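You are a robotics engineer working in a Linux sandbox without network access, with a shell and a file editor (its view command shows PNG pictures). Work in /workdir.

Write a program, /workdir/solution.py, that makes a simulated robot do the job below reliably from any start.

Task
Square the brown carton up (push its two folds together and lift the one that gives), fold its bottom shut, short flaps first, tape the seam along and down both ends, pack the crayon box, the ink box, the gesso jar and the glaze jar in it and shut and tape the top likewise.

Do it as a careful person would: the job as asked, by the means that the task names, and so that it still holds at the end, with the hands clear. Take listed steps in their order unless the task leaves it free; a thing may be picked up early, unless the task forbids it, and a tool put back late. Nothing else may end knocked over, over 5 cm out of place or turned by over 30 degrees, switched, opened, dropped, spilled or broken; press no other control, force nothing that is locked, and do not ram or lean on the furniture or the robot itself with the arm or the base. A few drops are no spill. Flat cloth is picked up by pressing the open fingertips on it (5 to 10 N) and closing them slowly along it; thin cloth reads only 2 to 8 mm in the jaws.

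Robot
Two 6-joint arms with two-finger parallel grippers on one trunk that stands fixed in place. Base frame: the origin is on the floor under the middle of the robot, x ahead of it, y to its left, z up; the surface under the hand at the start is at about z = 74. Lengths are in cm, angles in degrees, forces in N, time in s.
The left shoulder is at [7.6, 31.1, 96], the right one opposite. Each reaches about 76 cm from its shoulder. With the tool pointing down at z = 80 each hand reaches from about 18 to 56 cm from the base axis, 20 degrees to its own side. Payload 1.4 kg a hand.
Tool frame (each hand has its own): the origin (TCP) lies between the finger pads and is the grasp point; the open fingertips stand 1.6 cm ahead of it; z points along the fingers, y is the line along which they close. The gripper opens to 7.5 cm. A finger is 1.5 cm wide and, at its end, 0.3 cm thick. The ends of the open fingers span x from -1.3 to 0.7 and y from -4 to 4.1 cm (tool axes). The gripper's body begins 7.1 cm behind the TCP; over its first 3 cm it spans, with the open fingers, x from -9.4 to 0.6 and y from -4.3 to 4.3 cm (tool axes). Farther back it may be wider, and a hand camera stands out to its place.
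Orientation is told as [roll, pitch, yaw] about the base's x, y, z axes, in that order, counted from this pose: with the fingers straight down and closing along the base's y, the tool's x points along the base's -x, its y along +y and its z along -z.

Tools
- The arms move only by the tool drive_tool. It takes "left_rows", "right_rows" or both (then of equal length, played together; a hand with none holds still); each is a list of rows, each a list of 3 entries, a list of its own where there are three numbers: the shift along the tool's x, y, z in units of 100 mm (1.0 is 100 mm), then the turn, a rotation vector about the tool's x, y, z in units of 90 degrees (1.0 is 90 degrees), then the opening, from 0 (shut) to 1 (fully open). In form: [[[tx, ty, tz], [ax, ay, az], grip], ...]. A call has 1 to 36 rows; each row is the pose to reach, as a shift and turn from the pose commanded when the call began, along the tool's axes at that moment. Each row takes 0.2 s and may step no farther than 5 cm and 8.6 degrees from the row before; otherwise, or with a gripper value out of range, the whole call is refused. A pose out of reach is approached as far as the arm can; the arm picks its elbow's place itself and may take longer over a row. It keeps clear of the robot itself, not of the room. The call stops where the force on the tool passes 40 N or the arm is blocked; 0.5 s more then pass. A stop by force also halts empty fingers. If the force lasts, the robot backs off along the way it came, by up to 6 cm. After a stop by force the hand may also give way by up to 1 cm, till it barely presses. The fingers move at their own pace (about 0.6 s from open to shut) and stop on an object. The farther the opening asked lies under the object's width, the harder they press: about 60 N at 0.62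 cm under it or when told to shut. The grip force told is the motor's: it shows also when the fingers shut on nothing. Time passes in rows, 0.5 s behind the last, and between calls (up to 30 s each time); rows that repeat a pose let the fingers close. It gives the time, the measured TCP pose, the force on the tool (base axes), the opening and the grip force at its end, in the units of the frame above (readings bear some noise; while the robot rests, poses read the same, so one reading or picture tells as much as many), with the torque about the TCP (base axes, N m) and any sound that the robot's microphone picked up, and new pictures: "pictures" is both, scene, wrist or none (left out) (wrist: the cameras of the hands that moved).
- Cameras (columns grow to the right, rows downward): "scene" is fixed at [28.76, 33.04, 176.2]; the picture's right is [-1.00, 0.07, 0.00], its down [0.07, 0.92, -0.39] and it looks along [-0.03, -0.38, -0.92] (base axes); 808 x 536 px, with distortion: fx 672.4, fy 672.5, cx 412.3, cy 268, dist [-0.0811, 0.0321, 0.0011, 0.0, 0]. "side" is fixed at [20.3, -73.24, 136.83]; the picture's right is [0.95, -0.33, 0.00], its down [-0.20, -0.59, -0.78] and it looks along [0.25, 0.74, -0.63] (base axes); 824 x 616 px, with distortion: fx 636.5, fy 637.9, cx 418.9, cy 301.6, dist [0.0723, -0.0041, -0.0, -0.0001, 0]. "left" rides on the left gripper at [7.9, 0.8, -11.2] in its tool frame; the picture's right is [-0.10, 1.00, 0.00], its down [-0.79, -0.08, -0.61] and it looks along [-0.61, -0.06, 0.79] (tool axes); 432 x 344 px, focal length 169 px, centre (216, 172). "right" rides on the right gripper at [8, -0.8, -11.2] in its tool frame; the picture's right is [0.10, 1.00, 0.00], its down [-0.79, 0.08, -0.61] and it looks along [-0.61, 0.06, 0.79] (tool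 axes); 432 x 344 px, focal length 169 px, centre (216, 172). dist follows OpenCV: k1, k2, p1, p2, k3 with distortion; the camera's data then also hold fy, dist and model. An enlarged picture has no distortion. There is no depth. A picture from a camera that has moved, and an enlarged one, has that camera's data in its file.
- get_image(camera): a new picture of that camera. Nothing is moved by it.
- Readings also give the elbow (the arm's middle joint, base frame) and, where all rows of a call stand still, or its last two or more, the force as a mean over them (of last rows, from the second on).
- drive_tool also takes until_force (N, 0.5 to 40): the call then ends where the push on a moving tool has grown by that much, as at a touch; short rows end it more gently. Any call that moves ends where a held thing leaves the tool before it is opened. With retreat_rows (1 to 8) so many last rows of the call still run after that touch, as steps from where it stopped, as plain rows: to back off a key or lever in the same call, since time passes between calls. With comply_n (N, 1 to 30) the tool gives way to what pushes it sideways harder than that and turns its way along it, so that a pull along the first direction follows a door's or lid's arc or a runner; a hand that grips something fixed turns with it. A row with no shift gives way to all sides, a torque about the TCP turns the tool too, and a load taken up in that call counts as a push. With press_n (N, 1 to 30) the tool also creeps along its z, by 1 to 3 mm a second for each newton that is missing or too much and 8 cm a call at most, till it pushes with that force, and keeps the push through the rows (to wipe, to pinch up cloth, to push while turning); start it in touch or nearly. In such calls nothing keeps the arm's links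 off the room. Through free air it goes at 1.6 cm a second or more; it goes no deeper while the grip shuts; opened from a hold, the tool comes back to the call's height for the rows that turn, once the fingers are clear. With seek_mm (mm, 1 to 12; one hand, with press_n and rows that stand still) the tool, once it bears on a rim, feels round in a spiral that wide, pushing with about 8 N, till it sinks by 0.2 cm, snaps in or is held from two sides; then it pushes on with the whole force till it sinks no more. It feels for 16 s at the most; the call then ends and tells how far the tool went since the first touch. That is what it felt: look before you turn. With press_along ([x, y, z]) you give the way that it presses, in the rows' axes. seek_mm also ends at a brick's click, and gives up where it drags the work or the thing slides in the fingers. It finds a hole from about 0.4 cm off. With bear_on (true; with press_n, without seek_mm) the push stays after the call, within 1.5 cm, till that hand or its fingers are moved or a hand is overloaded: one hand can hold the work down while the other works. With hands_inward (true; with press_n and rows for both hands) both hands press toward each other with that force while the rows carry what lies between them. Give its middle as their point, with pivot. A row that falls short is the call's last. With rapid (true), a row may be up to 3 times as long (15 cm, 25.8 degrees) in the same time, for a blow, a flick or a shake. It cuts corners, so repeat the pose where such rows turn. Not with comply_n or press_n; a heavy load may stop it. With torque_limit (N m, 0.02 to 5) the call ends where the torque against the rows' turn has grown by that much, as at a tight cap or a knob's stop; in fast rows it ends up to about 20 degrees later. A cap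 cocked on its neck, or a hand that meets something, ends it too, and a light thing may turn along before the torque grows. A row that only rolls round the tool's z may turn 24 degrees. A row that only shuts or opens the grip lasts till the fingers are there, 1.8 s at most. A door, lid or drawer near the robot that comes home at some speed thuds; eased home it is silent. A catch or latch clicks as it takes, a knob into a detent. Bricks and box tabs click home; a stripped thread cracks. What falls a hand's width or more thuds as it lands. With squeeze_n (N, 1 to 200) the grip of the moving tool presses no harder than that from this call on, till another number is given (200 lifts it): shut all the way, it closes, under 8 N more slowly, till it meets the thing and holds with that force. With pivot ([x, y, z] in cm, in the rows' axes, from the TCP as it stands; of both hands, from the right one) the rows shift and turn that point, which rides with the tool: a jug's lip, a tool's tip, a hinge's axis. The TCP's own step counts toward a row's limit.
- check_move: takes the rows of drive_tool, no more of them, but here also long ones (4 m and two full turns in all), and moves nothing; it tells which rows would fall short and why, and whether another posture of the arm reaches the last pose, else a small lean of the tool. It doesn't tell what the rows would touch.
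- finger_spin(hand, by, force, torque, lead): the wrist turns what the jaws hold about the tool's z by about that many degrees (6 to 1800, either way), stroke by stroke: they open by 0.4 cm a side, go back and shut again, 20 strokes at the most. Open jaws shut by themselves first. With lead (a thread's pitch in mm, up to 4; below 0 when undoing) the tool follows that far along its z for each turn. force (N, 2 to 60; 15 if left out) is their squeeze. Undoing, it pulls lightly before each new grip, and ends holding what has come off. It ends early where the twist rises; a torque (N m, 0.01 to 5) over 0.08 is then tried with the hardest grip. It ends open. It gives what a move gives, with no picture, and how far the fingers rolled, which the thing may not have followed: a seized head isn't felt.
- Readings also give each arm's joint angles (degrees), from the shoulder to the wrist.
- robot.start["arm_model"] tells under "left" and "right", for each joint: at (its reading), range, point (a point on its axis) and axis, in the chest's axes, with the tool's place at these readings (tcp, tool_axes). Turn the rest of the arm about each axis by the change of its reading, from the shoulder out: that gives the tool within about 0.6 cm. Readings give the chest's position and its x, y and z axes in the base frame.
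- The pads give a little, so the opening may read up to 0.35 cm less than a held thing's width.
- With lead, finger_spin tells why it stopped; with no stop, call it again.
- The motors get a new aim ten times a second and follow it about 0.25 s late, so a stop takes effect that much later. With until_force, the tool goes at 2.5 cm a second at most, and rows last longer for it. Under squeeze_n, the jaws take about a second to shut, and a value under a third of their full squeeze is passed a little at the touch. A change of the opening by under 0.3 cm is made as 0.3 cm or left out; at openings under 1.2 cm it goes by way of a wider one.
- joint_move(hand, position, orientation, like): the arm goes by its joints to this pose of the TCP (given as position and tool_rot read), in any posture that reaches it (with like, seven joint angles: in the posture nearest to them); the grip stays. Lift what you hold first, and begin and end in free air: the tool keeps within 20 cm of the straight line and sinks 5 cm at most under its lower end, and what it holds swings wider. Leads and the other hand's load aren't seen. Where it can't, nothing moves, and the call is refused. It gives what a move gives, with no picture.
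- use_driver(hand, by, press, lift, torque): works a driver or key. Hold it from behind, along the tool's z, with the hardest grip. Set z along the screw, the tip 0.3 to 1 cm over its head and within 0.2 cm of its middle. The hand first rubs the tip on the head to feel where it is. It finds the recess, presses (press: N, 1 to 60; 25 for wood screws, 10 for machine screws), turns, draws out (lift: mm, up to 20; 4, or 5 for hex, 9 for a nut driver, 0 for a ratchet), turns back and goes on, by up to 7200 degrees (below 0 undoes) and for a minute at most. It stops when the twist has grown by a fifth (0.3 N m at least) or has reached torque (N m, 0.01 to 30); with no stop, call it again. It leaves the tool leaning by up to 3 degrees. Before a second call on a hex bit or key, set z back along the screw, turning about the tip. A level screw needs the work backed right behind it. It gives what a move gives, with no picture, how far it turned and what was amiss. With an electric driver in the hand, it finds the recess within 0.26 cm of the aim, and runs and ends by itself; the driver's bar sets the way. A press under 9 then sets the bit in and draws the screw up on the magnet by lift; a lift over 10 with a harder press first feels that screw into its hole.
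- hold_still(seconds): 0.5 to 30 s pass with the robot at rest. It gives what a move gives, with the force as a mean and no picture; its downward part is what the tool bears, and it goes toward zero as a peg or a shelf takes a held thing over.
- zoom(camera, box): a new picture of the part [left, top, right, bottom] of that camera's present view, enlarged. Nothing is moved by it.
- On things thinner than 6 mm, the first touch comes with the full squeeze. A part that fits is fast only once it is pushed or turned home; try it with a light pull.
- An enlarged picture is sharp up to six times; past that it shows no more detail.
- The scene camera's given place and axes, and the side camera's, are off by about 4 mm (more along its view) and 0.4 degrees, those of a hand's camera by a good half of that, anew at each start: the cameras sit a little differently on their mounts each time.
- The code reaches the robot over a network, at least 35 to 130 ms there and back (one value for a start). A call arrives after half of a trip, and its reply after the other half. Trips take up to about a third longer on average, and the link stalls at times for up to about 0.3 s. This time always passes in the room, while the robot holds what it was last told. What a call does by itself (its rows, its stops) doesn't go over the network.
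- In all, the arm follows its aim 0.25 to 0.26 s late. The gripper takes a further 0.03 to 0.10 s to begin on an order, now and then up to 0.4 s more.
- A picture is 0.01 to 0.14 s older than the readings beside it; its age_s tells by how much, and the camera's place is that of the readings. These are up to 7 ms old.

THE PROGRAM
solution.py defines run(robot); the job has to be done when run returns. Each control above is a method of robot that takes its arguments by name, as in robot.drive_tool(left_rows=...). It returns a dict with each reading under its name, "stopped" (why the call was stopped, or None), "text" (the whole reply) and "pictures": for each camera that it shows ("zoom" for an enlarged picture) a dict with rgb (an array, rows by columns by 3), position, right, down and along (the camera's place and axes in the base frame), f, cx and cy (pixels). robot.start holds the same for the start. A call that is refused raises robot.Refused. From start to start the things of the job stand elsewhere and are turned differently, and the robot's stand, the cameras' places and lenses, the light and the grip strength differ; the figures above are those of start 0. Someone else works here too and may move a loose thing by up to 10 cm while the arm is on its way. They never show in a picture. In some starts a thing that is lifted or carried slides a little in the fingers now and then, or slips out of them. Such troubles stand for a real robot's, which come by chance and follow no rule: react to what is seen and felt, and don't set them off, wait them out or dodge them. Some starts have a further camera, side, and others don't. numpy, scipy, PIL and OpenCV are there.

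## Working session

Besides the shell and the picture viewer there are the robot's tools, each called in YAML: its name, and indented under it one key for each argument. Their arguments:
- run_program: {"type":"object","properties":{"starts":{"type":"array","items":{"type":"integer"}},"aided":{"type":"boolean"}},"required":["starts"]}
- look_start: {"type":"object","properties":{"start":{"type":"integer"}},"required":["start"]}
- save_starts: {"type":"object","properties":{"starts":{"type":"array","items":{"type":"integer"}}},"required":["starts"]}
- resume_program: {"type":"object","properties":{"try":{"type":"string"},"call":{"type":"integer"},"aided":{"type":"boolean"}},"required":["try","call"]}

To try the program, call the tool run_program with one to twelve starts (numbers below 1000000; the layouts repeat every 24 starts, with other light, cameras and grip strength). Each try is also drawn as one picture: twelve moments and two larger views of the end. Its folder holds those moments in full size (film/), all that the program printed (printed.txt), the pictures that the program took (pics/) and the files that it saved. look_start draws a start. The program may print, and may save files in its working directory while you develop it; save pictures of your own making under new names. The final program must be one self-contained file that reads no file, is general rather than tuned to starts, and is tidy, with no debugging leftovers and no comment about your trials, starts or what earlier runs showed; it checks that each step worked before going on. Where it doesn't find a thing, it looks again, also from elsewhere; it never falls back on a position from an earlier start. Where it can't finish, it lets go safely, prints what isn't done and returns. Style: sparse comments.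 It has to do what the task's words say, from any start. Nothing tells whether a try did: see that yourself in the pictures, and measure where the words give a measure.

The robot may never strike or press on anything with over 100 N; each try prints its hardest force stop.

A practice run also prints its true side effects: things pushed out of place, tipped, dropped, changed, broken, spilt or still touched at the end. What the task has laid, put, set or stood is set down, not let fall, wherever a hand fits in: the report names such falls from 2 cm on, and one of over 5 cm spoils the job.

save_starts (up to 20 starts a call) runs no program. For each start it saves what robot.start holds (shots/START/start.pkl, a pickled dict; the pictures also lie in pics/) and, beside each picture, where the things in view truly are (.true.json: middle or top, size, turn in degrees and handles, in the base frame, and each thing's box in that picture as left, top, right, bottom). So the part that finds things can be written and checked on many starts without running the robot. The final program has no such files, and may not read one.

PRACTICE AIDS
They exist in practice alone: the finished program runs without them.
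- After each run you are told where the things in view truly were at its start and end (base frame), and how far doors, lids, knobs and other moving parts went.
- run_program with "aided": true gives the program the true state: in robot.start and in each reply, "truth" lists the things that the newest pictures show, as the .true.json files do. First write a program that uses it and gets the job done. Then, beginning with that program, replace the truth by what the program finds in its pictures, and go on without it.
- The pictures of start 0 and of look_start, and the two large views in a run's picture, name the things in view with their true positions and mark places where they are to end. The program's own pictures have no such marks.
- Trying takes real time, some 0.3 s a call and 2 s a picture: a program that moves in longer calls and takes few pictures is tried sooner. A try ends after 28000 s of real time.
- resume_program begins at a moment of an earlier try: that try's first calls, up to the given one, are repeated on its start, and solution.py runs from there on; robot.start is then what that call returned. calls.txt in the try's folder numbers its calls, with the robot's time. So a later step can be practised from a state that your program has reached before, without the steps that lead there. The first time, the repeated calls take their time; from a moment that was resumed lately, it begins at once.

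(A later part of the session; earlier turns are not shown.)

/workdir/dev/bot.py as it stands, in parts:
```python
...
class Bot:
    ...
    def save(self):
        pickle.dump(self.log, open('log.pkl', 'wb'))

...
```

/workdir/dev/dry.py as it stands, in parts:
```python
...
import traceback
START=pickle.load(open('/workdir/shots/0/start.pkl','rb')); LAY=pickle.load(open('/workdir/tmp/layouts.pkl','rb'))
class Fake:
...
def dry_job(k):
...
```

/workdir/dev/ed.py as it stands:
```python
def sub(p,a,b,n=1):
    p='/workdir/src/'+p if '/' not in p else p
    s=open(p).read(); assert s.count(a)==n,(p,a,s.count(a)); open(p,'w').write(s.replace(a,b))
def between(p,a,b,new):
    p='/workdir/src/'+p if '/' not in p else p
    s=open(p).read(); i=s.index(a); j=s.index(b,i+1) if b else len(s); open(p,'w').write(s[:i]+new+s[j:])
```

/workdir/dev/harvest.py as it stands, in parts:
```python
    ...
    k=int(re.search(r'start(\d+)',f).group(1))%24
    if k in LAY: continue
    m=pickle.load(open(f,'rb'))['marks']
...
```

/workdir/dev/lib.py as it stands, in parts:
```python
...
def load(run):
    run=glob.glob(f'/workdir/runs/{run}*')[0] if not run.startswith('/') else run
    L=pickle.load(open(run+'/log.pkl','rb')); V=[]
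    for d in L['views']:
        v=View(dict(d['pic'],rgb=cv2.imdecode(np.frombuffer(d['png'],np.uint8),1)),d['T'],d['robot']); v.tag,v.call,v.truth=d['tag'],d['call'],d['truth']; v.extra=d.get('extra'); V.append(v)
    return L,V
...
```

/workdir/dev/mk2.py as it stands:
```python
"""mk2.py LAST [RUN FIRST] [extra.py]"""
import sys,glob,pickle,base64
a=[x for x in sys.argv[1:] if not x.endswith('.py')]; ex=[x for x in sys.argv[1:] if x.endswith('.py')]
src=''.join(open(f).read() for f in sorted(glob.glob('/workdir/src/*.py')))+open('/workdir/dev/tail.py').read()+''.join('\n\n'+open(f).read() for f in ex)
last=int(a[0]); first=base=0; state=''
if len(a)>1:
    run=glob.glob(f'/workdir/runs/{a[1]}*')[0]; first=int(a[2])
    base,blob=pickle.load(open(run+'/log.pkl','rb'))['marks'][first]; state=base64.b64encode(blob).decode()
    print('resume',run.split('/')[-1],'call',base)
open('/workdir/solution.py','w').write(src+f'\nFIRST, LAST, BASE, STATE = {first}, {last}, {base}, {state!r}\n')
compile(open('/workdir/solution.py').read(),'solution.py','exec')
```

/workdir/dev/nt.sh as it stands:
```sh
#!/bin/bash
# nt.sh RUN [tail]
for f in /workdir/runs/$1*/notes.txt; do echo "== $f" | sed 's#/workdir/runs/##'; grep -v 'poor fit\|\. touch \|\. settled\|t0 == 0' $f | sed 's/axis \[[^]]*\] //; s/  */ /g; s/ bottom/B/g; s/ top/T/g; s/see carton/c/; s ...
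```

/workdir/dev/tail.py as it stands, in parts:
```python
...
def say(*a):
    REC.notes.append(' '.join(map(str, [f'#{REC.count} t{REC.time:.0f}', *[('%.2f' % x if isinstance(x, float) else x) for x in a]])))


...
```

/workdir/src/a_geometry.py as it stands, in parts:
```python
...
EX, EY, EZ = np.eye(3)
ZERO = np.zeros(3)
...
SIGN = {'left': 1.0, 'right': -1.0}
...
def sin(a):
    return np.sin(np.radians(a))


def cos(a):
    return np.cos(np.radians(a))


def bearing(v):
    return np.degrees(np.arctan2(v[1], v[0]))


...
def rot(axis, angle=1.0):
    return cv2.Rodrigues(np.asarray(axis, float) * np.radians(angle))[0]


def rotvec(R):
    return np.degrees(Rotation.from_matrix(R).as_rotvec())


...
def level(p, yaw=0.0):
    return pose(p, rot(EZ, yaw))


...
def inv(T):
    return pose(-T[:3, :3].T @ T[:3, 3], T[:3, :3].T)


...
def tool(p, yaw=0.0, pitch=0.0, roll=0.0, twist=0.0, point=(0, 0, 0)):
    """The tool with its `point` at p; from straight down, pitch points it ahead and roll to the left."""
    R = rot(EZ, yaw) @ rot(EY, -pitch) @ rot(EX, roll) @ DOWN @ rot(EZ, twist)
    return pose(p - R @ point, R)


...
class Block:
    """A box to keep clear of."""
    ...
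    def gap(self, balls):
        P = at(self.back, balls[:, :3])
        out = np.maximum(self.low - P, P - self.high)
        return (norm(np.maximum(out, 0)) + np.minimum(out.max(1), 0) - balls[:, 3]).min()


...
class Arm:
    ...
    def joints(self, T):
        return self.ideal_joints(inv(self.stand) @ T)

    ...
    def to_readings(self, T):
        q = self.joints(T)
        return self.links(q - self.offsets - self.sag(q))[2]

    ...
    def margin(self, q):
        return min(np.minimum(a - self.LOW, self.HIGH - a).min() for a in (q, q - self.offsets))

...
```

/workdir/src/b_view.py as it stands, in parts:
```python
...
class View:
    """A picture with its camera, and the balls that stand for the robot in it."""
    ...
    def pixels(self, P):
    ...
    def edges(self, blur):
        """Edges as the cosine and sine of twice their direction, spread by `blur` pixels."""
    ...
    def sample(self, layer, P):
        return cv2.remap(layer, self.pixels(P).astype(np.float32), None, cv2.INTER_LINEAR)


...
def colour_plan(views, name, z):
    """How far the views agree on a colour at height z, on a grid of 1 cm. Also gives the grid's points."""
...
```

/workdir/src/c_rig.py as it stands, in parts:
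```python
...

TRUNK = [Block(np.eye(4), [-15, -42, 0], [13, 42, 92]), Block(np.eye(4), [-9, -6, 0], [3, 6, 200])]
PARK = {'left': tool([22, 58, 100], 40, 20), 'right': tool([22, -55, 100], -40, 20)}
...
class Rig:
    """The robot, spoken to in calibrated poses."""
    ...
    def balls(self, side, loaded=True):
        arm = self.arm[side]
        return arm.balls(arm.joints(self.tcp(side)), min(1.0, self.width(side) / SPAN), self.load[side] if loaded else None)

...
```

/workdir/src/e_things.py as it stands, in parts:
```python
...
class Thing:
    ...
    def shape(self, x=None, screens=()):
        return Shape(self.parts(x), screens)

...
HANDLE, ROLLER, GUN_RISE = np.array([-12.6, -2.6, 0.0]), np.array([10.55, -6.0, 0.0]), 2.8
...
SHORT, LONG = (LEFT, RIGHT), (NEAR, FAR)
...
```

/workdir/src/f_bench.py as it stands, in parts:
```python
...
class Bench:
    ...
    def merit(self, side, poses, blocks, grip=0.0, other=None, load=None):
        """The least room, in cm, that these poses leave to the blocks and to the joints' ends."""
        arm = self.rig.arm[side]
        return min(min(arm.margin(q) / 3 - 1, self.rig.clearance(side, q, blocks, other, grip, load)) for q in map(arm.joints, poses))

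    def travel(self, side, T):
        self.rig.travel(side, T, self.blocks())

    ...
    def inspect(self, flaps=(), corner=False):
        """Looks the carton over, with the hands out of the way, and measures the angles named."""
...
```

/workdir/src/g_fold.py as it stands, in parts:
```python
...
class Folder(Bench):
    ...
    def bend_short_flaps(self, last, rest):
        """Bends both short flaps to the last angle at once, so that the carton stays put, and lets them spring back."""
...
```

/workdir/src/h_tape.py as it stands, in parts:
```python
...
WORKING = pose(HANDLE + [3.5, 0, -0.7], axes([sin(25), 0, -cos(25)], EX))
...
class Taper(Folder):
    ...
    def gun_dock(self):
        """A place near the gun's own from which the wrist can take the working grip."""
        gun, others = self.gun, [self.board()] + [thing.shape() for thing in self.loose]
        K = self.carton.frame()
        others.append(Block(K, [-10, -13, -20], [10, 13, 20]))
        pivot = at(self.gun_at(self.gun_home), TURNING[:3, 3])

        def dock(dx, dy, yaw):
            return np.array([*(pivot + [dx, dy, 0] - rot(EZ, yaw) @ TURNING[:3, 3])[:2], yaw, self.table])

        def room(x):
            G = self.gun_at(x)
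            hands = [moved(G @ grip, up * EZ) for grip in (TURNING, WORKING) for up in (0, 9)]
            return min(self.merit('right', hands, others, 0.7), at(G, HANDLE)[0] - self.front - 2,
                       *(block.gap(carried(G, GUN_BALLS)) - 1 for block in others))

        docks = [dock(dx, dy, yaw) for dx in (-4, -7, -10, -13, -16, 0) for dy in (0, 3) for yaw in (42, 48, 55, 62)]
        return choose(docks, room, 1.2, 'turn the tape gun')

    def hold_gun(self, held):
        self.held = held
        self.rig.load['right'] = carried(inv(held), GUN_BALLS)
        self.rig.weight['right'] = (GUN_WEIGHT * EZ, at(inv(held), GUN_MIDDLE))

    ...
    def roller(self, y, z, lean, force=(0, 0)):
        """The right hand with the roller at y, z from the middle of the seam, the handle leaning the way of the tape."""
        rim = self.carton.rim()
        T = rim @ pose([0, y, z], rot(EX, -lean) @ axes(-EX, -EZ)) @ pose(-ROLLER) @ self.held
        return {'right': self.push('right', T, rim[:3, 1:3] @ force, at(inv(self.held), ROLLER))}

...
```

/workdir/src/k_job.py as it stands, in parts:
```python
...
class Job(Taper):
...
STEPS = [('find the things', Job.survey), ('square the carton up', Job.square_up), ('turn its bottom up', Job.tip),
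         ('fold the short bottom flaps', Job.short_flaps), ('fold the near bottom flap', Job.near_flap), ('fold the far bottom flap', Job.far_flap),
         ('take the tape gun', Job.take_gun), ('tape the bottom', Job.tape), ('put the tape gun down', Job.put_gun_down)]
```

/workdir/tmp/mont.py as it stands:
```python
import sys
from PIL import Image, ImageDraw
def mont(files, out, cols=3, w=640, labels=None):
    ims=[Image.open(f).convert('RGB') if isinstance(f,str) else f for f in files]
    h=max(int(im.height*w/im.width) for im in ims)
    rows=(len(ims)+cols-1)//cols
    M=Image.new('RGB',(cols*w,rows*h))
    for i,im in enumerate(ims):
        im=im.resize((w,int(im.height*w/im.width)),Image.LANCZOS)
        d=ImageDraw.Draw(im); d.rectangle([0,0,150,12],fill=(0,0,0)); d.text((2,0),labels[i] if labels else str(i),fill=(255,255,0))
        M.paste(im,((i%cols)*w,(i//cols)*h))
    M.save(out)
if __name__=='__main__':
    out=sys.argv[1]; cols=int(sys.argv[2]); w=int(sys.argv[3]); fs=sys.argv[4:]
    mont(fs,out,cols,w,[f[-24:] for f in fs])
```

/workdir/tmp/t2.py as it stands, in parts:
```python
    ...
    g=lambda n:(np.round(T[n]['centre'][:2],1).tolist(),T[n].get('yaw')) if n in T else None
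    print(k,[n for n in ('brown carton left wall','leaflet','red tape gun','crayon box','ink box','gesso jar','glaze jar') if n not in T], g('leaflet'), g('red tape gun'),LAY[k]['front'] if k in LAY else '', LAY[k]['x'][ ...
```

```bash
cd /workdir && cat > tmp/t4.py <<'E'
exec(open('/workdir/dev/dry.py').read().split("if __name__")[0])
for k in LAY: print(k, LAY[k]['front'], *[n[:4]+str(x[:3].round().astype(int).tolist()) for n,x in LAY[k]['x'].items()])
j=dry_job(5); j.hold_gun(WORKING); c=j.carton; c.lying=False; arm=j.rig.arm['right']
for lower in (0,90):
  c.lower=np.full(4,lower)
  for x,y,yaw in ((40,-12,45),(40,-18,45),(40,-12,35),(38,-12,35),(38,-18,35)):
    c.x[:5]=x,y,yaw,74,90; out=[]
    for p in ((12.5,-7,55),(12.5,-7,48),(14,-2,55),(14,-2,45),(15.5,-7,40),(21.5,-7,10),(-12.5,-7,0),(-16,-7,0),(0,1.5,0)):
        q=arm.joints(j.roller(*p)['right']); B=arm.balls(q,0.3,j.rig.load['right'])[:-5]
        g=[TRUNK[0].gap(b[None]) for b in B]; i=int(np.argmin(g))
        out.append('%.0f/%.1f(%d)'%(arm.margin(q),g[i]-1,i-len(B)))
    print(lower,x,y,yaw,*out)
print(B[-8:], q)
E
python3 tmp/t4.py
```

```text
0 23.0 cart[34, -17, -11] tape[50, -46, -4] leaf[54, -17, 0] cray[38, 13, 124] ink [48, 13, 99] gess[27, 9, 0] glaz[28, 17, 0]
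1 33.0 cart[43, -16, 8] tape[53, -46, -4] leaf[64, -16, 0] cray[46, 11, -83] ink [57, 10, -174] gess[37, 8, 0] glaz[38, 19, 0]
2 38.0 cart[46, -20, 10] tape[60, -46, 4] leaf[69, -17, 0] cray[56, 13, 94] ink [65, 11, 52] gess[46, 8, 0] glaz[40, 17, 0]
3 33.0 cart[48, -12, 0] tape[54, -40, 0] leaf[64, -12, 0] cray[48, 18, 93] ink [63, 19, -76] gess[33, 16, 0] glaz[37, 24, 0]
4 38.0 cart[52, -13, 3] tape[68, -41, -3] leaf[69, -12, 0] cray[54, 19, -77] ink [70, 18, -54] gess[43, 14, 0] glaz[42, 24, 0]
5 28.0 cart[43, -21, -5] tape[48, -48, -2] leaf[58, -16, -2] cray[39, 12, 96] ink [53, 8, 84] gess[31, 13, 0] glaz[49, 18, 0]
6 32.0 cart[44, -16, -5] tape[55, -42, -4] leaf[63, -12, 0] cray[53, 15, 70] ink [63, 21, -108] gess[39, 10, 0] glaz[39, 23, 0]
7 27.0 cart[42, -21, 0] tape[49, -50, 0] leaf[58, -21, 0] cray[42, 8, 93] ink [58, 7, -138] gess[33, 4, 0] glaz[29, 12, 0]
8 38.0 cart[54, -27, 0] tape[59, -55, 0] leaf[69, -26, 0] cray[53, 2, -87] ink [65, 1, 126] gess[45, -1, 0] glaz[45, 10, 0]
9 34.0 cart[51, -15, -2] tape[56, -41, 2] leaf[65, -11, 0] cray[49, 15, -64] ink [63, 20, 154] gess[36, 10, 0] glaz[37, 22, 0]
10 34.0 cart[49, -12, 0] tape[55, -40, 0] leaf[65, -12, 0] cray[48, 22, 75] ink [64, 22, 146] gess[61, 11, 0] glaz[40, 24, 0]
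11 34.0 cart[39, -21, 0] tape[63, -51, -5] leaf[64, -21, 0] cray[49, 7, -94] ink [60, 11, 156] gess[39, 6, 0] glaz[39, 14, 0]
0 40 -12 45 26/2.2(-30) 31/3.7(-30) 24/7.2(-30) 32/9.1(-30) 35/4.9(-30) 52/7.3(-30) 45/24.7(-2) 43/24.5(-1) 60/23.7(-30)
0 40 -18 45 26/2.2(-30) 32/3.7(-30) 24/7.2(-30) 32/9.1(-30) 35/4.9(-30) 43/7.3(-30) 38/24.8(-1) 36/24.2(-1) 49/23.7(-30)
0 40 -12 35 21/2.5(-30) 26/4.1(-30) 20/7.3(-30) 27/9.3(-30) 30/5.2(-30) 52/7.7(-30) 53/23.4(-30) 50/24.7(-2) 62/22.3(-30)
0 38 -12 35 19/2.2(-30) 24/3.6(-30) 18/7.2(-30) 25/9.1(-30) 27/4.9(-30) 49/7.2(-30) 53/21.6(-30) 49/23.4(-30) 61/20.9(-30)
0 38 -18 35 19/2.2(-30) 24/3.6(-30) 18/7.2(-30) 25/9.1(-30) 28/4.9(-30) 50/7.2(-30) 44/21.6(-30) 41/23.4(-30) 57/20.9(-30)
90 40 -12 45 26/-3.5(-30) 31/-2.3(-30) 24/-0.4(-30) 32/1.5(-30) 35/-2.6(-30) 38/0.2(-30) 45/22.5(-3) 43/23.2(-3) 56/19.1(-30)
90 40 -18 45 26/-3.5(-30) 27/-2.3(-30) 24/-0.4(-30) 32/1.5(-30) 30/-2.6(-30) 27/0.2(-30) 38/22.9(-3) 36/23.3(-2) 49/19.1(-30)
90 40 -12 35 21/-1.9(-29) 26/-0.8(-30) 20/-0.3(-30) 27/1.9(-30) 30/-1.2(-30) 48/1.2(-30) 50/21.0(-4) 50/22.0(-4) 52/17.4(-30)
90 38 -12 35 19/-3.7(-30) 24/-2.8(-30) 18/-0.4(-30) 25/1.5(-30) 27/-2.7(-30) 47/-0.2(-30) 46/19.6(-30) 49/21.2(-4) 49/15.7(-30)
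90 38 -18 35 19/-3.7(-30) 24/-2.8(-30) 18/-0.4(-30) 25/1.5(-30) 28/-2.7(-30) 35/-0.2(-30) 44/19.6(-30) 41/21.6(-30) 48/15.7(-30)
[[ 29.69 -27.97 116.61   4.2 ]
 [ 26.45 -28.25 118.36   4.2 ]
 [ 23.21 -28.53 120.12   4.2 ]
 [ 18.18 -28.96 120.18   4.2 ]
 [ 13.16 -29.39 120.25   4.2 ]
 [  8.13 -29.82 120.32   4.2 ]
 [  3.11 -30.25 120.39   4.2 ]
 [ -1.92 -30.68 120.45   4.2 ]] [  4.9  -22.13 126.66  13.8   62.96 -13.77]
```

```bash
cd /workdir && cat > tmp/h4.py <<'E'
Rig.weight = dict.fromkeys(SIGN, (ZERO, ZERO)); Rig.aims = {}
def exp(job):
    rig = job.rig; job.hold_gun(WORKING); c = job.carton; keep = c.x.copy(), c.lower.copy()
    c.lower = np.full(4, 90.)
    for yaw, low, lean in ((45, -7, 55), (45, -6, 52), (35, -7, 55), (35, -6, 52)):
        out = []
        for x in (44, 42, 40, 38, 36, 34):
            c.x[:3] = x, -16, yaw
            poses = [job.roller(*p)['right'] for p in ((0, 25, 0), (12.5, 25, lean), (12.5, low, lean))]
            rows = [[(D[:3, 3] / 10).tolist(), (rotvec(D[:3, :3]) / 90).tolist(), 0.3] for D in (inv(rig.sent['right']) @ rig.arm['right'].to_readings(T) for T in poses)]
            r = REC.check_move(right_rows=rows)
            say(yaw, low, lean, x, job.merit('right', poses[2:], []), r['text'][:170])
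    c.x, c.lower = keep; rig.load['right'] = None; rig.weight['right'] = (ZERO, ZERO)
def first(job):
    for side in SIGN: job.travel(side, PARK[side])
    exp(job)
    job.carton.x[5:] = 90
STEPS[9:] = [('exp', first), ('tip', Job.tip), ('tip', Job.tip), ('open', lambda job: job.bend_short_flaps(-90, -50))]
def extra(job):
    job.inspect(SHORT)
E
python3 dev/mk2.py 12 052_start27 9 tmp/h4.py
```

```text
resume 052_start27 call 197
```

resume_program:
  try: "052_start27"
  call: 197
  aided: true

```text
start 27: the program ran to its end; ended at 652 s after 86 calls; force stops 0; side effects: none; picture: runs/054_start27/film.png
truly, at the start (base frame, cm): crayon box middle [48.5, 17.5, 75.2], turned -87.0 degrees; brown carton inside top [44.5, -3.5, 82.3], turned -90.0 degrees; ink box middle [63.5, 19.2, 75.8], turned -75.0 degrees; gesso jar middle [33.9, 15.5, 76.0], turned 64.0 degrees; glaze jar middle [37.8, 24.0, 76.0], turned -117.0 degrees; brown carton front bottom flap middle [39.9, -3.5, 74.2], turned to 0.0 degrees (shut 90.0, open 0.0); brown carton left bottom flap middle [40.3, -0.5, 74.8], turned to 0.0 degrees (shut 90.0, open 0.0); brown carton back bottom flap middle [39.9, -19.5, 75.1], turned to 0.0 degrees (shut 90.0, open 0.0); brown carton right bottom flap middle [40.2, -22.5, 74.5], turned to -0.0 degrees (shut 90.0, open 0.0); brown carton left wall middle [49.0, -0.5, 74.8], turned to 2.0 degrees (shut 90.0, open 0.0); brown carton back wall middle [49.0, -19.5, 75.1], turned to 178.0 degrees (shut 90.0, open 0.0); brown carton right wall middle [49.0, -22.5, 74.5], turned to 2.0 degrees (shut 90.0, open 0.0); brown carton left top flap middle [57.7, -0.5, 74.8], turned to 0.0 degrees (shut 90.0, open 0.0); brown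 carton front top flap middle [58.1, -3.5, 74.2], turned to 0.0 degrees (shut 90.0, open 0.0); brown carton back top flap middle [58.1, -19.5, 75.1], turned to 0.0 degrees (shut 90.0, open 0.0); brown carton right top flap middle [57.7, -22.5, 74.5], turned to -0.0 degrees (shut 90.0, open 0.0)
truly, at the end (base frame, cm): brown carton middle [39.6, -18.5, 87.1], turned -41.0 degrees; crayon box middle [48.5, 17.5, 75.2], turned -87.0 degrees; brown carton inside top [45.0, -12.3, 91.6], turned -41.0 degrees; ink box middle [63.5, 19.2, 75.8], turned -75.0 degrees; gesso jar middle [33.9, 15.5, 76.0], turned 64.0 degrees; glaze jar middle [37.8, 24.0, 76.0], turned -117.0 degrees; brown carton front bottom flap middle [42.3, -15.4, 92.2], turned to 90.2 degrees (shut 90.0, open 0.0); brown carton left bottom flap middle [39.7, -7.7, 91.8], turned to 90.0 degrees (shut 90.0, open 0.0); brown carton back bottom flap middle [47.8, -9.3, 92.2], turned to 90.3 degrees (shut 90.0, open 0.0); brown carton left wall middle [36.6, -5.0, 87.1], turned to 89.6 degrees (shut 90.0, open 0.0); brown carton right bottom flap middle [50.4, -17.1, 91.8], turned to 90.0 degrees (shut 90.0, open 0.0); brown carton back wall middle [50.5, -6.3, 87.1], turned to 90.4 degrees (shut 90.0, open 0.0); brown carton right wall middle [53.4, -19.7, 87.1], turned to 89.6 degrees (shut 90.0, open 0.0); brown carton front top flap middle [39.6, -18.5, 78.0], turned to 0.1 degrees (shut 90.0, open 0.0); brown carton left top flap middle [36.6, -5.0, 78.4], turned to -0.0 degrees (shut 90.0, open 0.0); brown carton back top flap middle [50.4, -6.4, 78.0], turned to 2.2 degrees (shut 90.0, open 0.0)
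truly, parts that move: brown carton front bottom flap turns from 90 (shut) to 0 (open) degrees: 0 at the start, 0 to 90.2 on the way, 90.2 at the end; brown carton left bottom flap turns from 90 (shut) to 0 (open) degrees: 0 at the start, 0 to 90 on the way, 90 at the end; brown carton back bottom flap turns from 90 (shut) to 0 (open) degrees: 0 at the start, 0 to 90.3 on the way, 90.3 at the end; brown carton right bottom flap turns from 90 (shut) to 0 (open) degrees: -0 at the start, -0 to 90 on the way, 90 at the end; brown carton left wall turns from 90 (shut) to 0 (open) degrees: 2 at the start, 2 to 89.6 on the way, 89.6 at the end; brown carton back wall turns from 90 (shut) to 0 (open) degrees: 178 at the start, 90.4 to 178 on the way, 90.4 at the end; brown carton right wall turns from 90 (shut) to 0 (open) degrees: 2 at the start, 2 to 89.6 on the way, 89.6 at the end; brown carton left top flap turns from 90 (shut) to 0 (open) degrees: 0 at the start, 0 to 0 on the way, -0 at the end
FAILED 12 Trouble('the carton does not stay in its place')
```

```bash
cd /workdir && W=260 dev/nt.sh 054
```

```text
== 054_start27/notes.txt
#197 t495 == 9 exp
#200 t500 45 -7 55 44 -0.29 every row is in reach
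#201 t500 45 -7 55 42 -2.11 every row is in reach
#202 t500 45 -7 55 40 -3.45 every row is in reach
#203 t500 45 -7 55 38 -5.45 every row is in reach
#204 t500 45 -7 55 36 -6.28 right hand would fall short: row 3 (row 3: the arm would meet the robots body; short by 15.0 cm and 0.0 degrees; another posture of the arm reaches the last pose)
#205 t500 45 -7 55 34 -8.28 right hand would fall short: row 2, 3 (row 2: the arm would meet the robots body; short by 2.7 cm and 5.0 degrees; no clear posture reaches the last pose from here; it d
#206 t500 45 -6 52 44 0.88 every row is in reach
#207 t500 45 -6 52 42 -0.98 every row is in reach
#208 t500 45 -6 52 40 -2.98 every row is in reach
#209 t500 45 -6 52 38 -4.09 every row is in reach
#210 t500 45 -6 52 36 -5.50 every row is in reach
#211 t500 45 -6 52 34 -7.50 right hand would fall short: row 2, 3 (row 2: the arm would meet the robots body; short by 1.7 cm and 3.0 degrees; no clear posture reaches the last pose from here; it d
#212 t500 35 -7 55 44 0.33 every row is in reach
#213 t500 35 -7 55 42 -0.00 every row is in reach
#214 t500 35 -7 55 40 -1.93 every row is in reach
#215 t500 35 -7 55 38 -3.72 every row is in reach
#216 t500 35 -7 55 36 -5.70 every row is in reach
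#217 t500 35 -7 55 34 -5.70 every row is in reach
#218 t500 35 -6 52 44 2.56 every row is in reach
#219 t500 35 -6 52 42 0.66 every row is in reach
#220 t500 35 -6 52 40 -1.34 every row is in reach
#221 t500 35 -6 52 38 -3.34 every row is in reach
#222 t500 35 -6 52 36 -4.09 every row is in reach
#223 t500 35 -6 52 34 -4.29 every row is in reach
#223 t500 == 10 tip
#223 t500 PRINT Trying again: there is no room or reach to take the carton.
#228 t510 c [ 44.2 -12.35 48.15 73.7 89.4 90 90 90 90 ] q 0.36 3 true [ 45 -12.35 87.1 ] corner 89.60 yaw -41.00 {rightB: 90, frontB: 90, leftB: 90, backB: 90}
#228 t510 == 11 tip
#228 t510 PRINT Trying again: there is no room or reach to take the carton.
#233 t520 c [ 44.2 -12.35 48.15 73.7 88.8 90 90 90 90 ] q 0.36 3 true [ 45 -12.35 87.1 ] corner 89.60 yaw -41.00 {rightB: 90, frontB: 90, leftB: 90, backB: 90}
#233 t520 == 12 open
#248 t557 c [ 44.1 -12.4 47.85 73.7 88.8 90 90 90 90 ] q 0.36 3 true [ 45 -12.35 87.1 ] corner 89.60 yaw -41.00 {rightB: 90, frontB: 90, leftB: 90, backB: 90}
#263 t597 c [ 44.3 -12.2 47.85 73.7 91.6 90 90 90 90 ] q 0.33 3 true [ 45 -12.35 87.1 ] corner 89.60 yaw -41.00 {rightB: 90, frontB: 90, leftB: 90, backB: 90}
#273 t626 c [ 44.2 -12.3 47.1 73.7 89.2 90 90 90 90 ] q 0.37 3 true [ 45 -12.35 87.1 ] corner 89.60 yaw -41.00 {rightB: 90, frontB: 90, leftB: 90, backB: 90}
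#283 t652 c [ 44.2 -12.25 46.65 73.7 88 90 90 90 90 ] q 0.35 3 true [ 45 -12.35 87.1 ] corner 89.60 yaw -41.00 {rightB: 90, frontB: 90, leftB: 90, backB: 90}
#283 t652 Traceback (most recent call last):
 File "solution.py", line 1562, in run
 STEPS[k][1](job)
 ~~~~~~~~~~~^^^^^
 File "solution.py", line 1591, in <lambda>
 STEPS[9:] = [(exp, first), (tip, Job.tip), (tip, Job.tip), (open, lambda job: job.bend_short_flaps(-90, -50))]
 ~~~~~~~~~~~~~~~~~~~~^^^^^^^^^^
 File "solution.py", line 1202, in bend_short_flaps
 self.hover(carton, lambda: {side: finger(side, stance(side), first, *ready) for side in SIGN})
 ~~~~~~~~~~^^^^^^^^^^^^^^^^^^^^^^^^^^^^^^^^^^^^^^^^^^^^^^^^^^^^^^^^^^^^^^^^^^^^^^^^^^^^^^^^^^^^
 File "solution.py", line 1002, in hover
 raise Trouble(fthe {thing.name} does not stay in its place)
<run_path>.Trouble: the carton does not stay in its place
```

```bash
cd /workdir && cat > tmp/t5.py <<'E'
exec(open('/workdir/dev/lib.py').read())
ims=[]
for st,cam in ((0,'side'),(0,'scene'),(3,'scene'),(5,'scene')):
    S=pickle.load(open(f'/workdir/shots/{st}/start.pkl','rb')); v=View(S['pictures'][cam]); im=Image.fromarray(v.rgb); d=ImageDraw.Draw(im)
    for x,z,c in ((13,92,(255,0,0)),(13,84,(0,255,0)),(13,88,(255,255,0))):
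        for y in range(-42,43,3):
            u=v.pixels(np.array([x,y,z],float)); d.ellipse([*(u-1.5),*(u+1.5)],fill=c)
    ims.append(im.resize((700,int(700*im.height/im.width))))
W=Image.new('RGB',(1400,1050))
for i,im in enumerate(ims): W.paste(im,(700*(i%2),525*(i//2)))
W.save('tmp/ov.png')
E
python3 tmp/t5.py
```

```text
(no output)
```

View /workdir/tmp/ov.png

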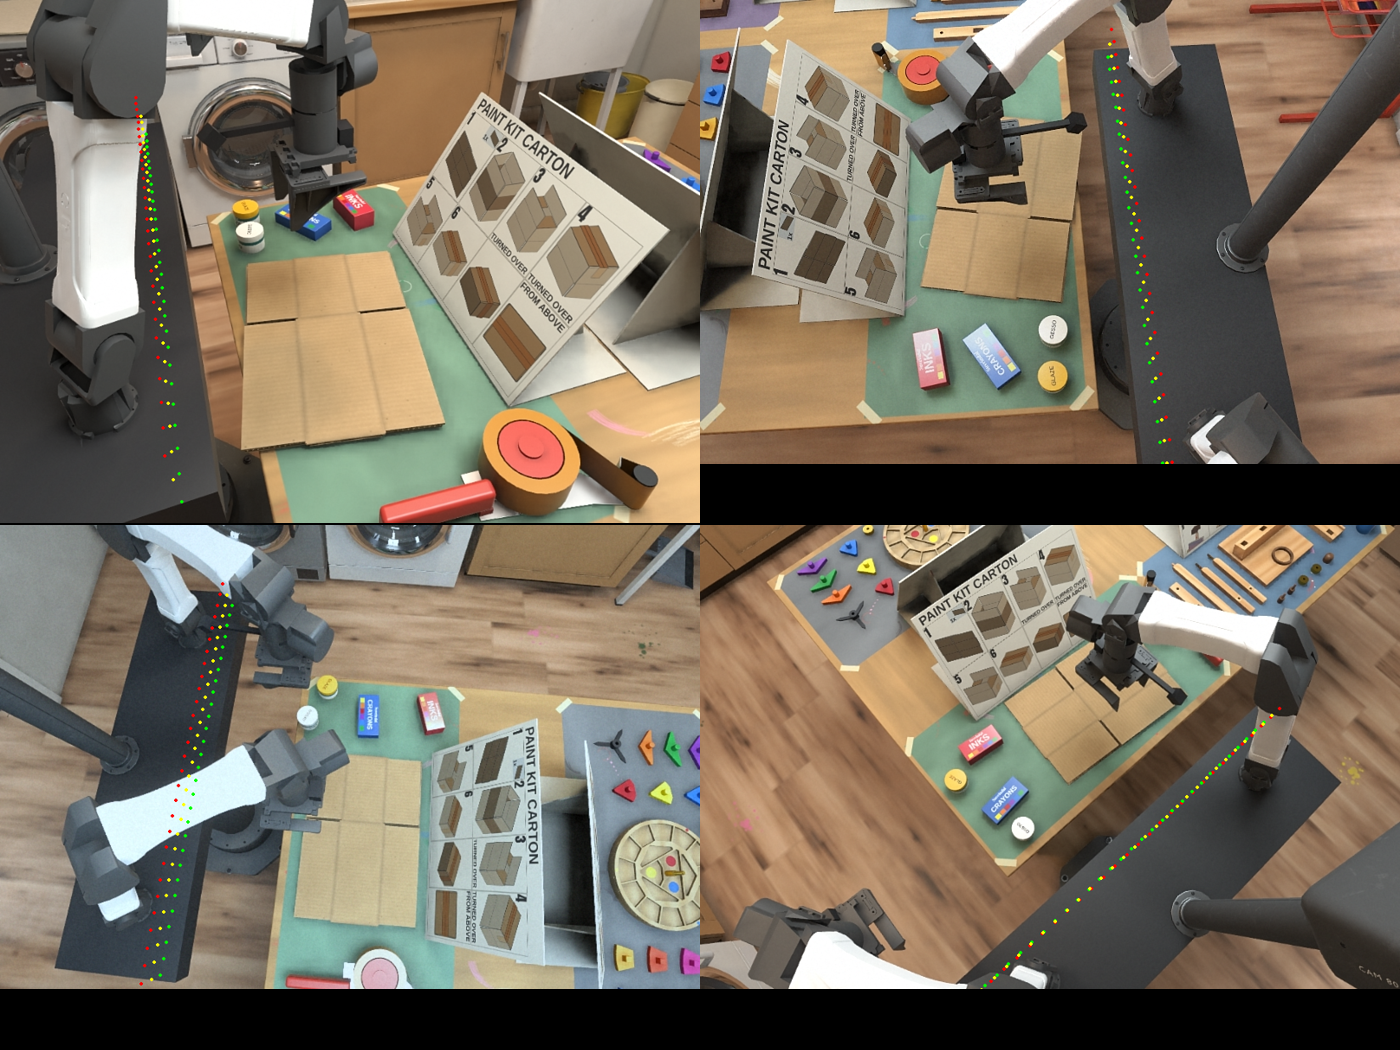

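```bash
cd /workdir && cat > tmp/t5.py <<'E'
exec(open('/workdir/dev/lib.py').read())
X=np.arange(-16,22,0.25); Z=np.arange(70,96,0.25); S=np.zeros((len(Z),len(X)))
for st in range(24):
    P=pickle.load(open(f'/workdir/shots/{st}/start.pkl','rb'))['pictures']
    for cam in ('scene','side'):
        if cam not in P: continue
        v=View(P[cam]); E=v.edges(2.0)
        for y in np.arange(-40,41,4.):
            G=np.dstack([np.tile(X,(len(Z),1)),np.full(S.shape,y),np.tile(Z[:,None],(1,len(X)))])
            run=v.pixels(G+[0,0.1,0])-v.pixels(G); a=2*np.arctan2(run[...,1],run[...,0]); f=v.sample(E,G)
            S+=f[...,0]*np.cos(a)+f[...,1]*np.sin(a)
for _ in range(6):
    i,j=np.unravel_index(S.argmax(),S.shape); print(X[j],Z[i],S[i,j]); S[max(0,i-10):i+10,max(0,j-10):j+10]=0
E
python3 tmp/t5.py
```

```text
16.25 86.0 372.8949094307438
16.5 80.5 326.8626212677279
16.5 83.0 295.7909311648849
-7.75 86.0 246.12697105989997
15.75 77.75 206.51824800823445
17.0 88.5 190.5418881852618
```

```bash
cd /workdir && cat > tmp/e.py <<'E'
exec(open('/workdir/dev/ed.py').read())
sub('c_rig.py','Block(np.eye(4), [-15, -42, 0], [13, 42, 92])','Block(np.eye(4), [-8, -46, 0], [16.4, 46, 86])')
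E
python3 tmp/e.py; cat > tmp/t6.py <<'E'
exec(open('/workdir/dev/lib.py').read())
LAY=pickle.load(open('tmp/layouts.pkl','rb'))
for st in range(24):
    S=pickle.load(open(f'/workdir/shots/{st}/start.pkl','rb')); T={}
    for f in glob.glob(f'shots/{st}/pics/*.true.json'):
        d=json.load(open(f)); d=d if isinstance(d,list) else d.get('things',d)
        for t in d: T[t['name']]=t
    views=[View(S['pictures'][c]) for c in S['pictures']]
    votes,grid=colour_plan(views[:1] if 'scene' in list(S['pictures'])[0] else [View(S['pictures']['scene'])],'mat',74)
    cells=ndimage.binary_opening(votes>0.6); P=grid[cells]
    front=P[:,0].min(); ym=(P[:,1].min()+P[:,1].max())/2
    x={}
    for n in ('crayon box','ink box','gesso jar','glaze jar'):
        if n in T: x[n]=np.array([*T[n]['centre'][:2],T[n]['yaw']*('box' in n),74.])
    g=T.get('red tape gun')
    if g: x['tape gun']=np.array([*(np.array(g['handles'][0])-rot(EZ,g['yaw'])@HANDLE)[:2],g['yaw'],74.])
    W=[T.get('brown carton '+w+' wall') for w in ('left','right')]
    if all(W):
        a,b=[np.array(w['centre']) for w in W]; x['carton']=np.array([*((a+b)/2)[:2],bearing(a-b)-90,74,2,0,0,0,0.])
    x['leaflet']=np.array([front+31,ym,0,74.])
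    print(st,front,*[n[:4]+str(v[:3].round().astype(int).tolist()).replace(' ','') for n,v in x.items()], '| known front', LAY[st]['front'] if st in LAY else '') if st>9 else None
    if st not in LAY and len(x)==7: LAY[st]=dict(table=74.,front=front,x=x,guessed=True)
pickle.dump(dict(sorted(LAY.items())),open('tmp/layouts.pkl','wb')); print(list(LAY))
E
python3 tmp/t6.py
```

```text
10 35 cray[48,22,-105] ink [63,22,147] gess[61,11,0] glaz[40,24,0] cart[49,-12,0] leaf[66,-11,0] | known front 34.0
11 34 cray[49,6,-94] ink [60,11,-24] gess[39,6,0] glaz[39,14,0] leaf[65,-21,0] | known front 34.0
12 29 cray[43,8,-59] ink [61,9,-15] gess[31,2,0] glaz[33,12,0] leaf[60,-20,0] | known front 
13 28 cray[46,10,-130] ink [58,14,30] gess[28,10,0] glaz[33,18,0] cart[44,-16,0] leaf[59,-16,0] | known front 
14 39 cray[54,19,-1] ink [67,16,-75] gess[42,15,0] glaz[42,22,0] leaf[70,-10,0] | known front 
15 28 cray[44,18,-87] ink [56,25,-10] gess[31,11,0] glaz[34,22,0] leaf[59,-11,0] | known front 
16 34 cray[56,18,-96] ink [65,21,-77] gess[47,20,0] glaz[37,21,0] cart[46,-10,-16] leaf[65,-10,0] | known front 
17 33 cray[48,12,-87] ink [39,7,-11] gess[35,18,0] glaz[65,15,0] cart[49,-16,0] leaf[64,-16,0] | known front 
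18 39 cray[53,20,-89] ink [63,20,157] gess[42,12,0] glaz[44,22,0] cart[50,-13,17] leaf[70,-11,0] | known front 
19 34 cray[41,8,-151] ink [60,-1,-171] gess[41,0,0] glaz[54,6,0] cart[45,-26,21] leaf[65,-26,0] | known front 
20 29 cray[45,20,-86] ink [62,16,-19] gess[36,14,0] glaz[37,22,0] cart[39,-11,3] leaf[60,-11,0] | known front 
21 39 cray[56,10,-92] ink [67,10,35] gess[46,1,0] glaz[44,11,0] leaf[70,-22,0] | known front 
22 34 cray[65,19,84] ink [55,16,59] gess[43,13,0] glaz[45,24,0] cart[49,-12,6] leaf[65,-10,0] | known front 
23 32 cray[51,8,63] ink [66,7,16] gess[37,6,0] glaz[38,13,0] cart[50,-22,-2] leaf[63,-21,0] | known front 
[0, 1, 2, 3, 4, 5, 6, 7, 8, 9, 10, 11]
```

```bash
cd /workdir && sed -i "s/^    print(st,front/    front-=1; x['leaflet'][0]-=0.5; x.setdefault('tape gun',np.array([front+22,ym-29.5,0,74.])); x.setdefault('carton',np.array([front+15,ym,0,74,2,0,0,0,0.]))\n    if 0: print(st,front/" tmp/t6.py && python3 tmp/t6.py && sed -i "s/    if k in LAY: continue/    if k in LAY and not LAY[k].get('guessed'): continue/" dev/harvest.py && cat dev/harvest.py | head -3
```

```text
[0, 1, 2, 3, 4, 5, 6, 7, 8, 9, 10, 11, 12, 13, 14, 15, 16, 17, 18, 19, 20, 21, 22, 23]
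import pickle,glob,zlib,re
LAY=pickle.load(open('/workdir/tmp/layouts.pkl','rb'))
for f in sorted(glob.glob('/workdir/runs/0[5-9]*/log.pkl')+glob.glob('/workdir/runs/1*/log.pkl')):
```

```bash
cd /workdir && cat > tmp/t7.py <<'E'
exec(open('/workdir/dev/dry.py').read().split("if __name__")[0])
j=dry_job(5); c=j.carton; c.lying=False; c.lower=np.full(4,90.); arm=j.rig.arm['right']
for yaw in (0,10,20,30):
  for x,y in ((37,-12),(37,-20),(42,-12),(42,-20),(48,-12),(48,-22)):
    c.x[:]=x,y,yaw,74,90,0,0,0,0; F=level([x,y,74.7],yaw); out=[]
    for end,p in ((1,15),(1,30),(1,42),(-1,15),(-1,25),(-1,38)):
        m=[]
        for row in (-2.5,2.5):
          for up in (0,19):
            T=F@tool([row*(up==0),end*(0.9+0.15*p),2+up],90*end,p,-end*8*np.sign(row)*(up==0)); q=arm.joints(T)
            m.append((arm.margin(q),c.shape().gap(arm.balls(q,0.67)),min(b.gap(arm.balls(q)[:-5]) for b in TRUNK)))
        m=np.array(m).min(0); out.append('%3.0f/%4.1f'%tuple(m[:2]))
    print(yaw,x,y,*out)
E
python3 tmp/t7.py
```

```text
0 37 -12  22/-0.3  33/-0.4  45/-0.2  -0/-0.3  -5/-0.4 -12/-0.3
0 37 -20  21/-0.3  28/-0.4  35/-0.2  12/-0.3   8/-0.4   1/-0.3
0 42 -12  16/-0.3  27/-0.4  39/-0.2   3/-0.3  -2/-0.4 -10/-0.3
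0 42 -20  17/-0.3  24/-0.4  31/-0.2   9/-0.3   6/-0.4   2/-0.3
0 48 -12   3/-0.3  17/-0.4  29/-0.2  -6/-0.3 -13/-0.4 -24/-0.3
0 48 -22   8/-0.3  14/-0.4  20/-0.2   3/-0.3   1/-0.4  -2/-0.3
10 37 -12  19/-0.3  28/-0.4  36/-0.2  10/-0.3   6/-0.4  -2/-0.3
10 37 -20  19/-0.3  22/-0.4  26/-0.2  15/-0.3  13/-0.4  12/-0.3
10 42 -12  14/-0.3  22/-0.4  29/-0.2   6/-0.3   2/-0.4  -3/-0.3
10 42 -20  15/-0.3  18/-0.4  21/-0.2  12/-0.3  11/-0.4  10/-0.3
10 48 -12   1/-0.3  10/-0.4  18/-0.2  -4/-0.3  -8/-0.4 -13/-0.3
10 48 -22   6/-0.3   8/-0.4   9/-0.2   6/-0.3   6/-0.4   7/-0.3
20 37 -12  17/-0.3  22/-0.4  27/-0.2  12/-0.3  10/-0.4   8/-0.3
20 37 -20  16/-0.3  16/-0.4  16/-0.2  17/-0.3  18/-0.4  20/-0.3
20 42 -12  11/-0.3  15/-0.4  19/-0.2   8/-0.3   7/-0.4   6/-0.3
20 42 -20  12/-0.3  11/-0.4  11/-0.2  14/-0.3  16/-0.4  19/-0.3
20 48 -12  -1/-0.3   3/-0.4   6/-0.2  -2/-0.3  -2/-0.4  -2/-0.3
20 48 -22   4/-0.3   1/-0.4  -2/-0.2   8/-0.3  11/-0.4  17/-0.3
30 37 -12  15/-0.3  16/-0.4  17/-0.2  15/-0.3  15/-0.4  16/-0.3
30 37 -20  14/-0.3  10/-0.4   4/-0.2  20/-0.3  23/-0.4  28/-0.3
30 42 -12   9/-0.3   9/-0.4   8/-0.2  11/-0.3  12/-0.4  15/-0.3
30 42 -20  10/-0.3   5/-0.4   1/-0.2  17/-0.3  21/-0.4  27/-0.3
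30 48 -12  -3/-0.3  -5/-0.4  -7/-0.2  -0/-0.3   3/-0.4   9/-0.3
30 48 -22   1/-0.3  -6/-0.4 -12/-0.2  10/-0.3  16/-0.4  26/-0.3
```

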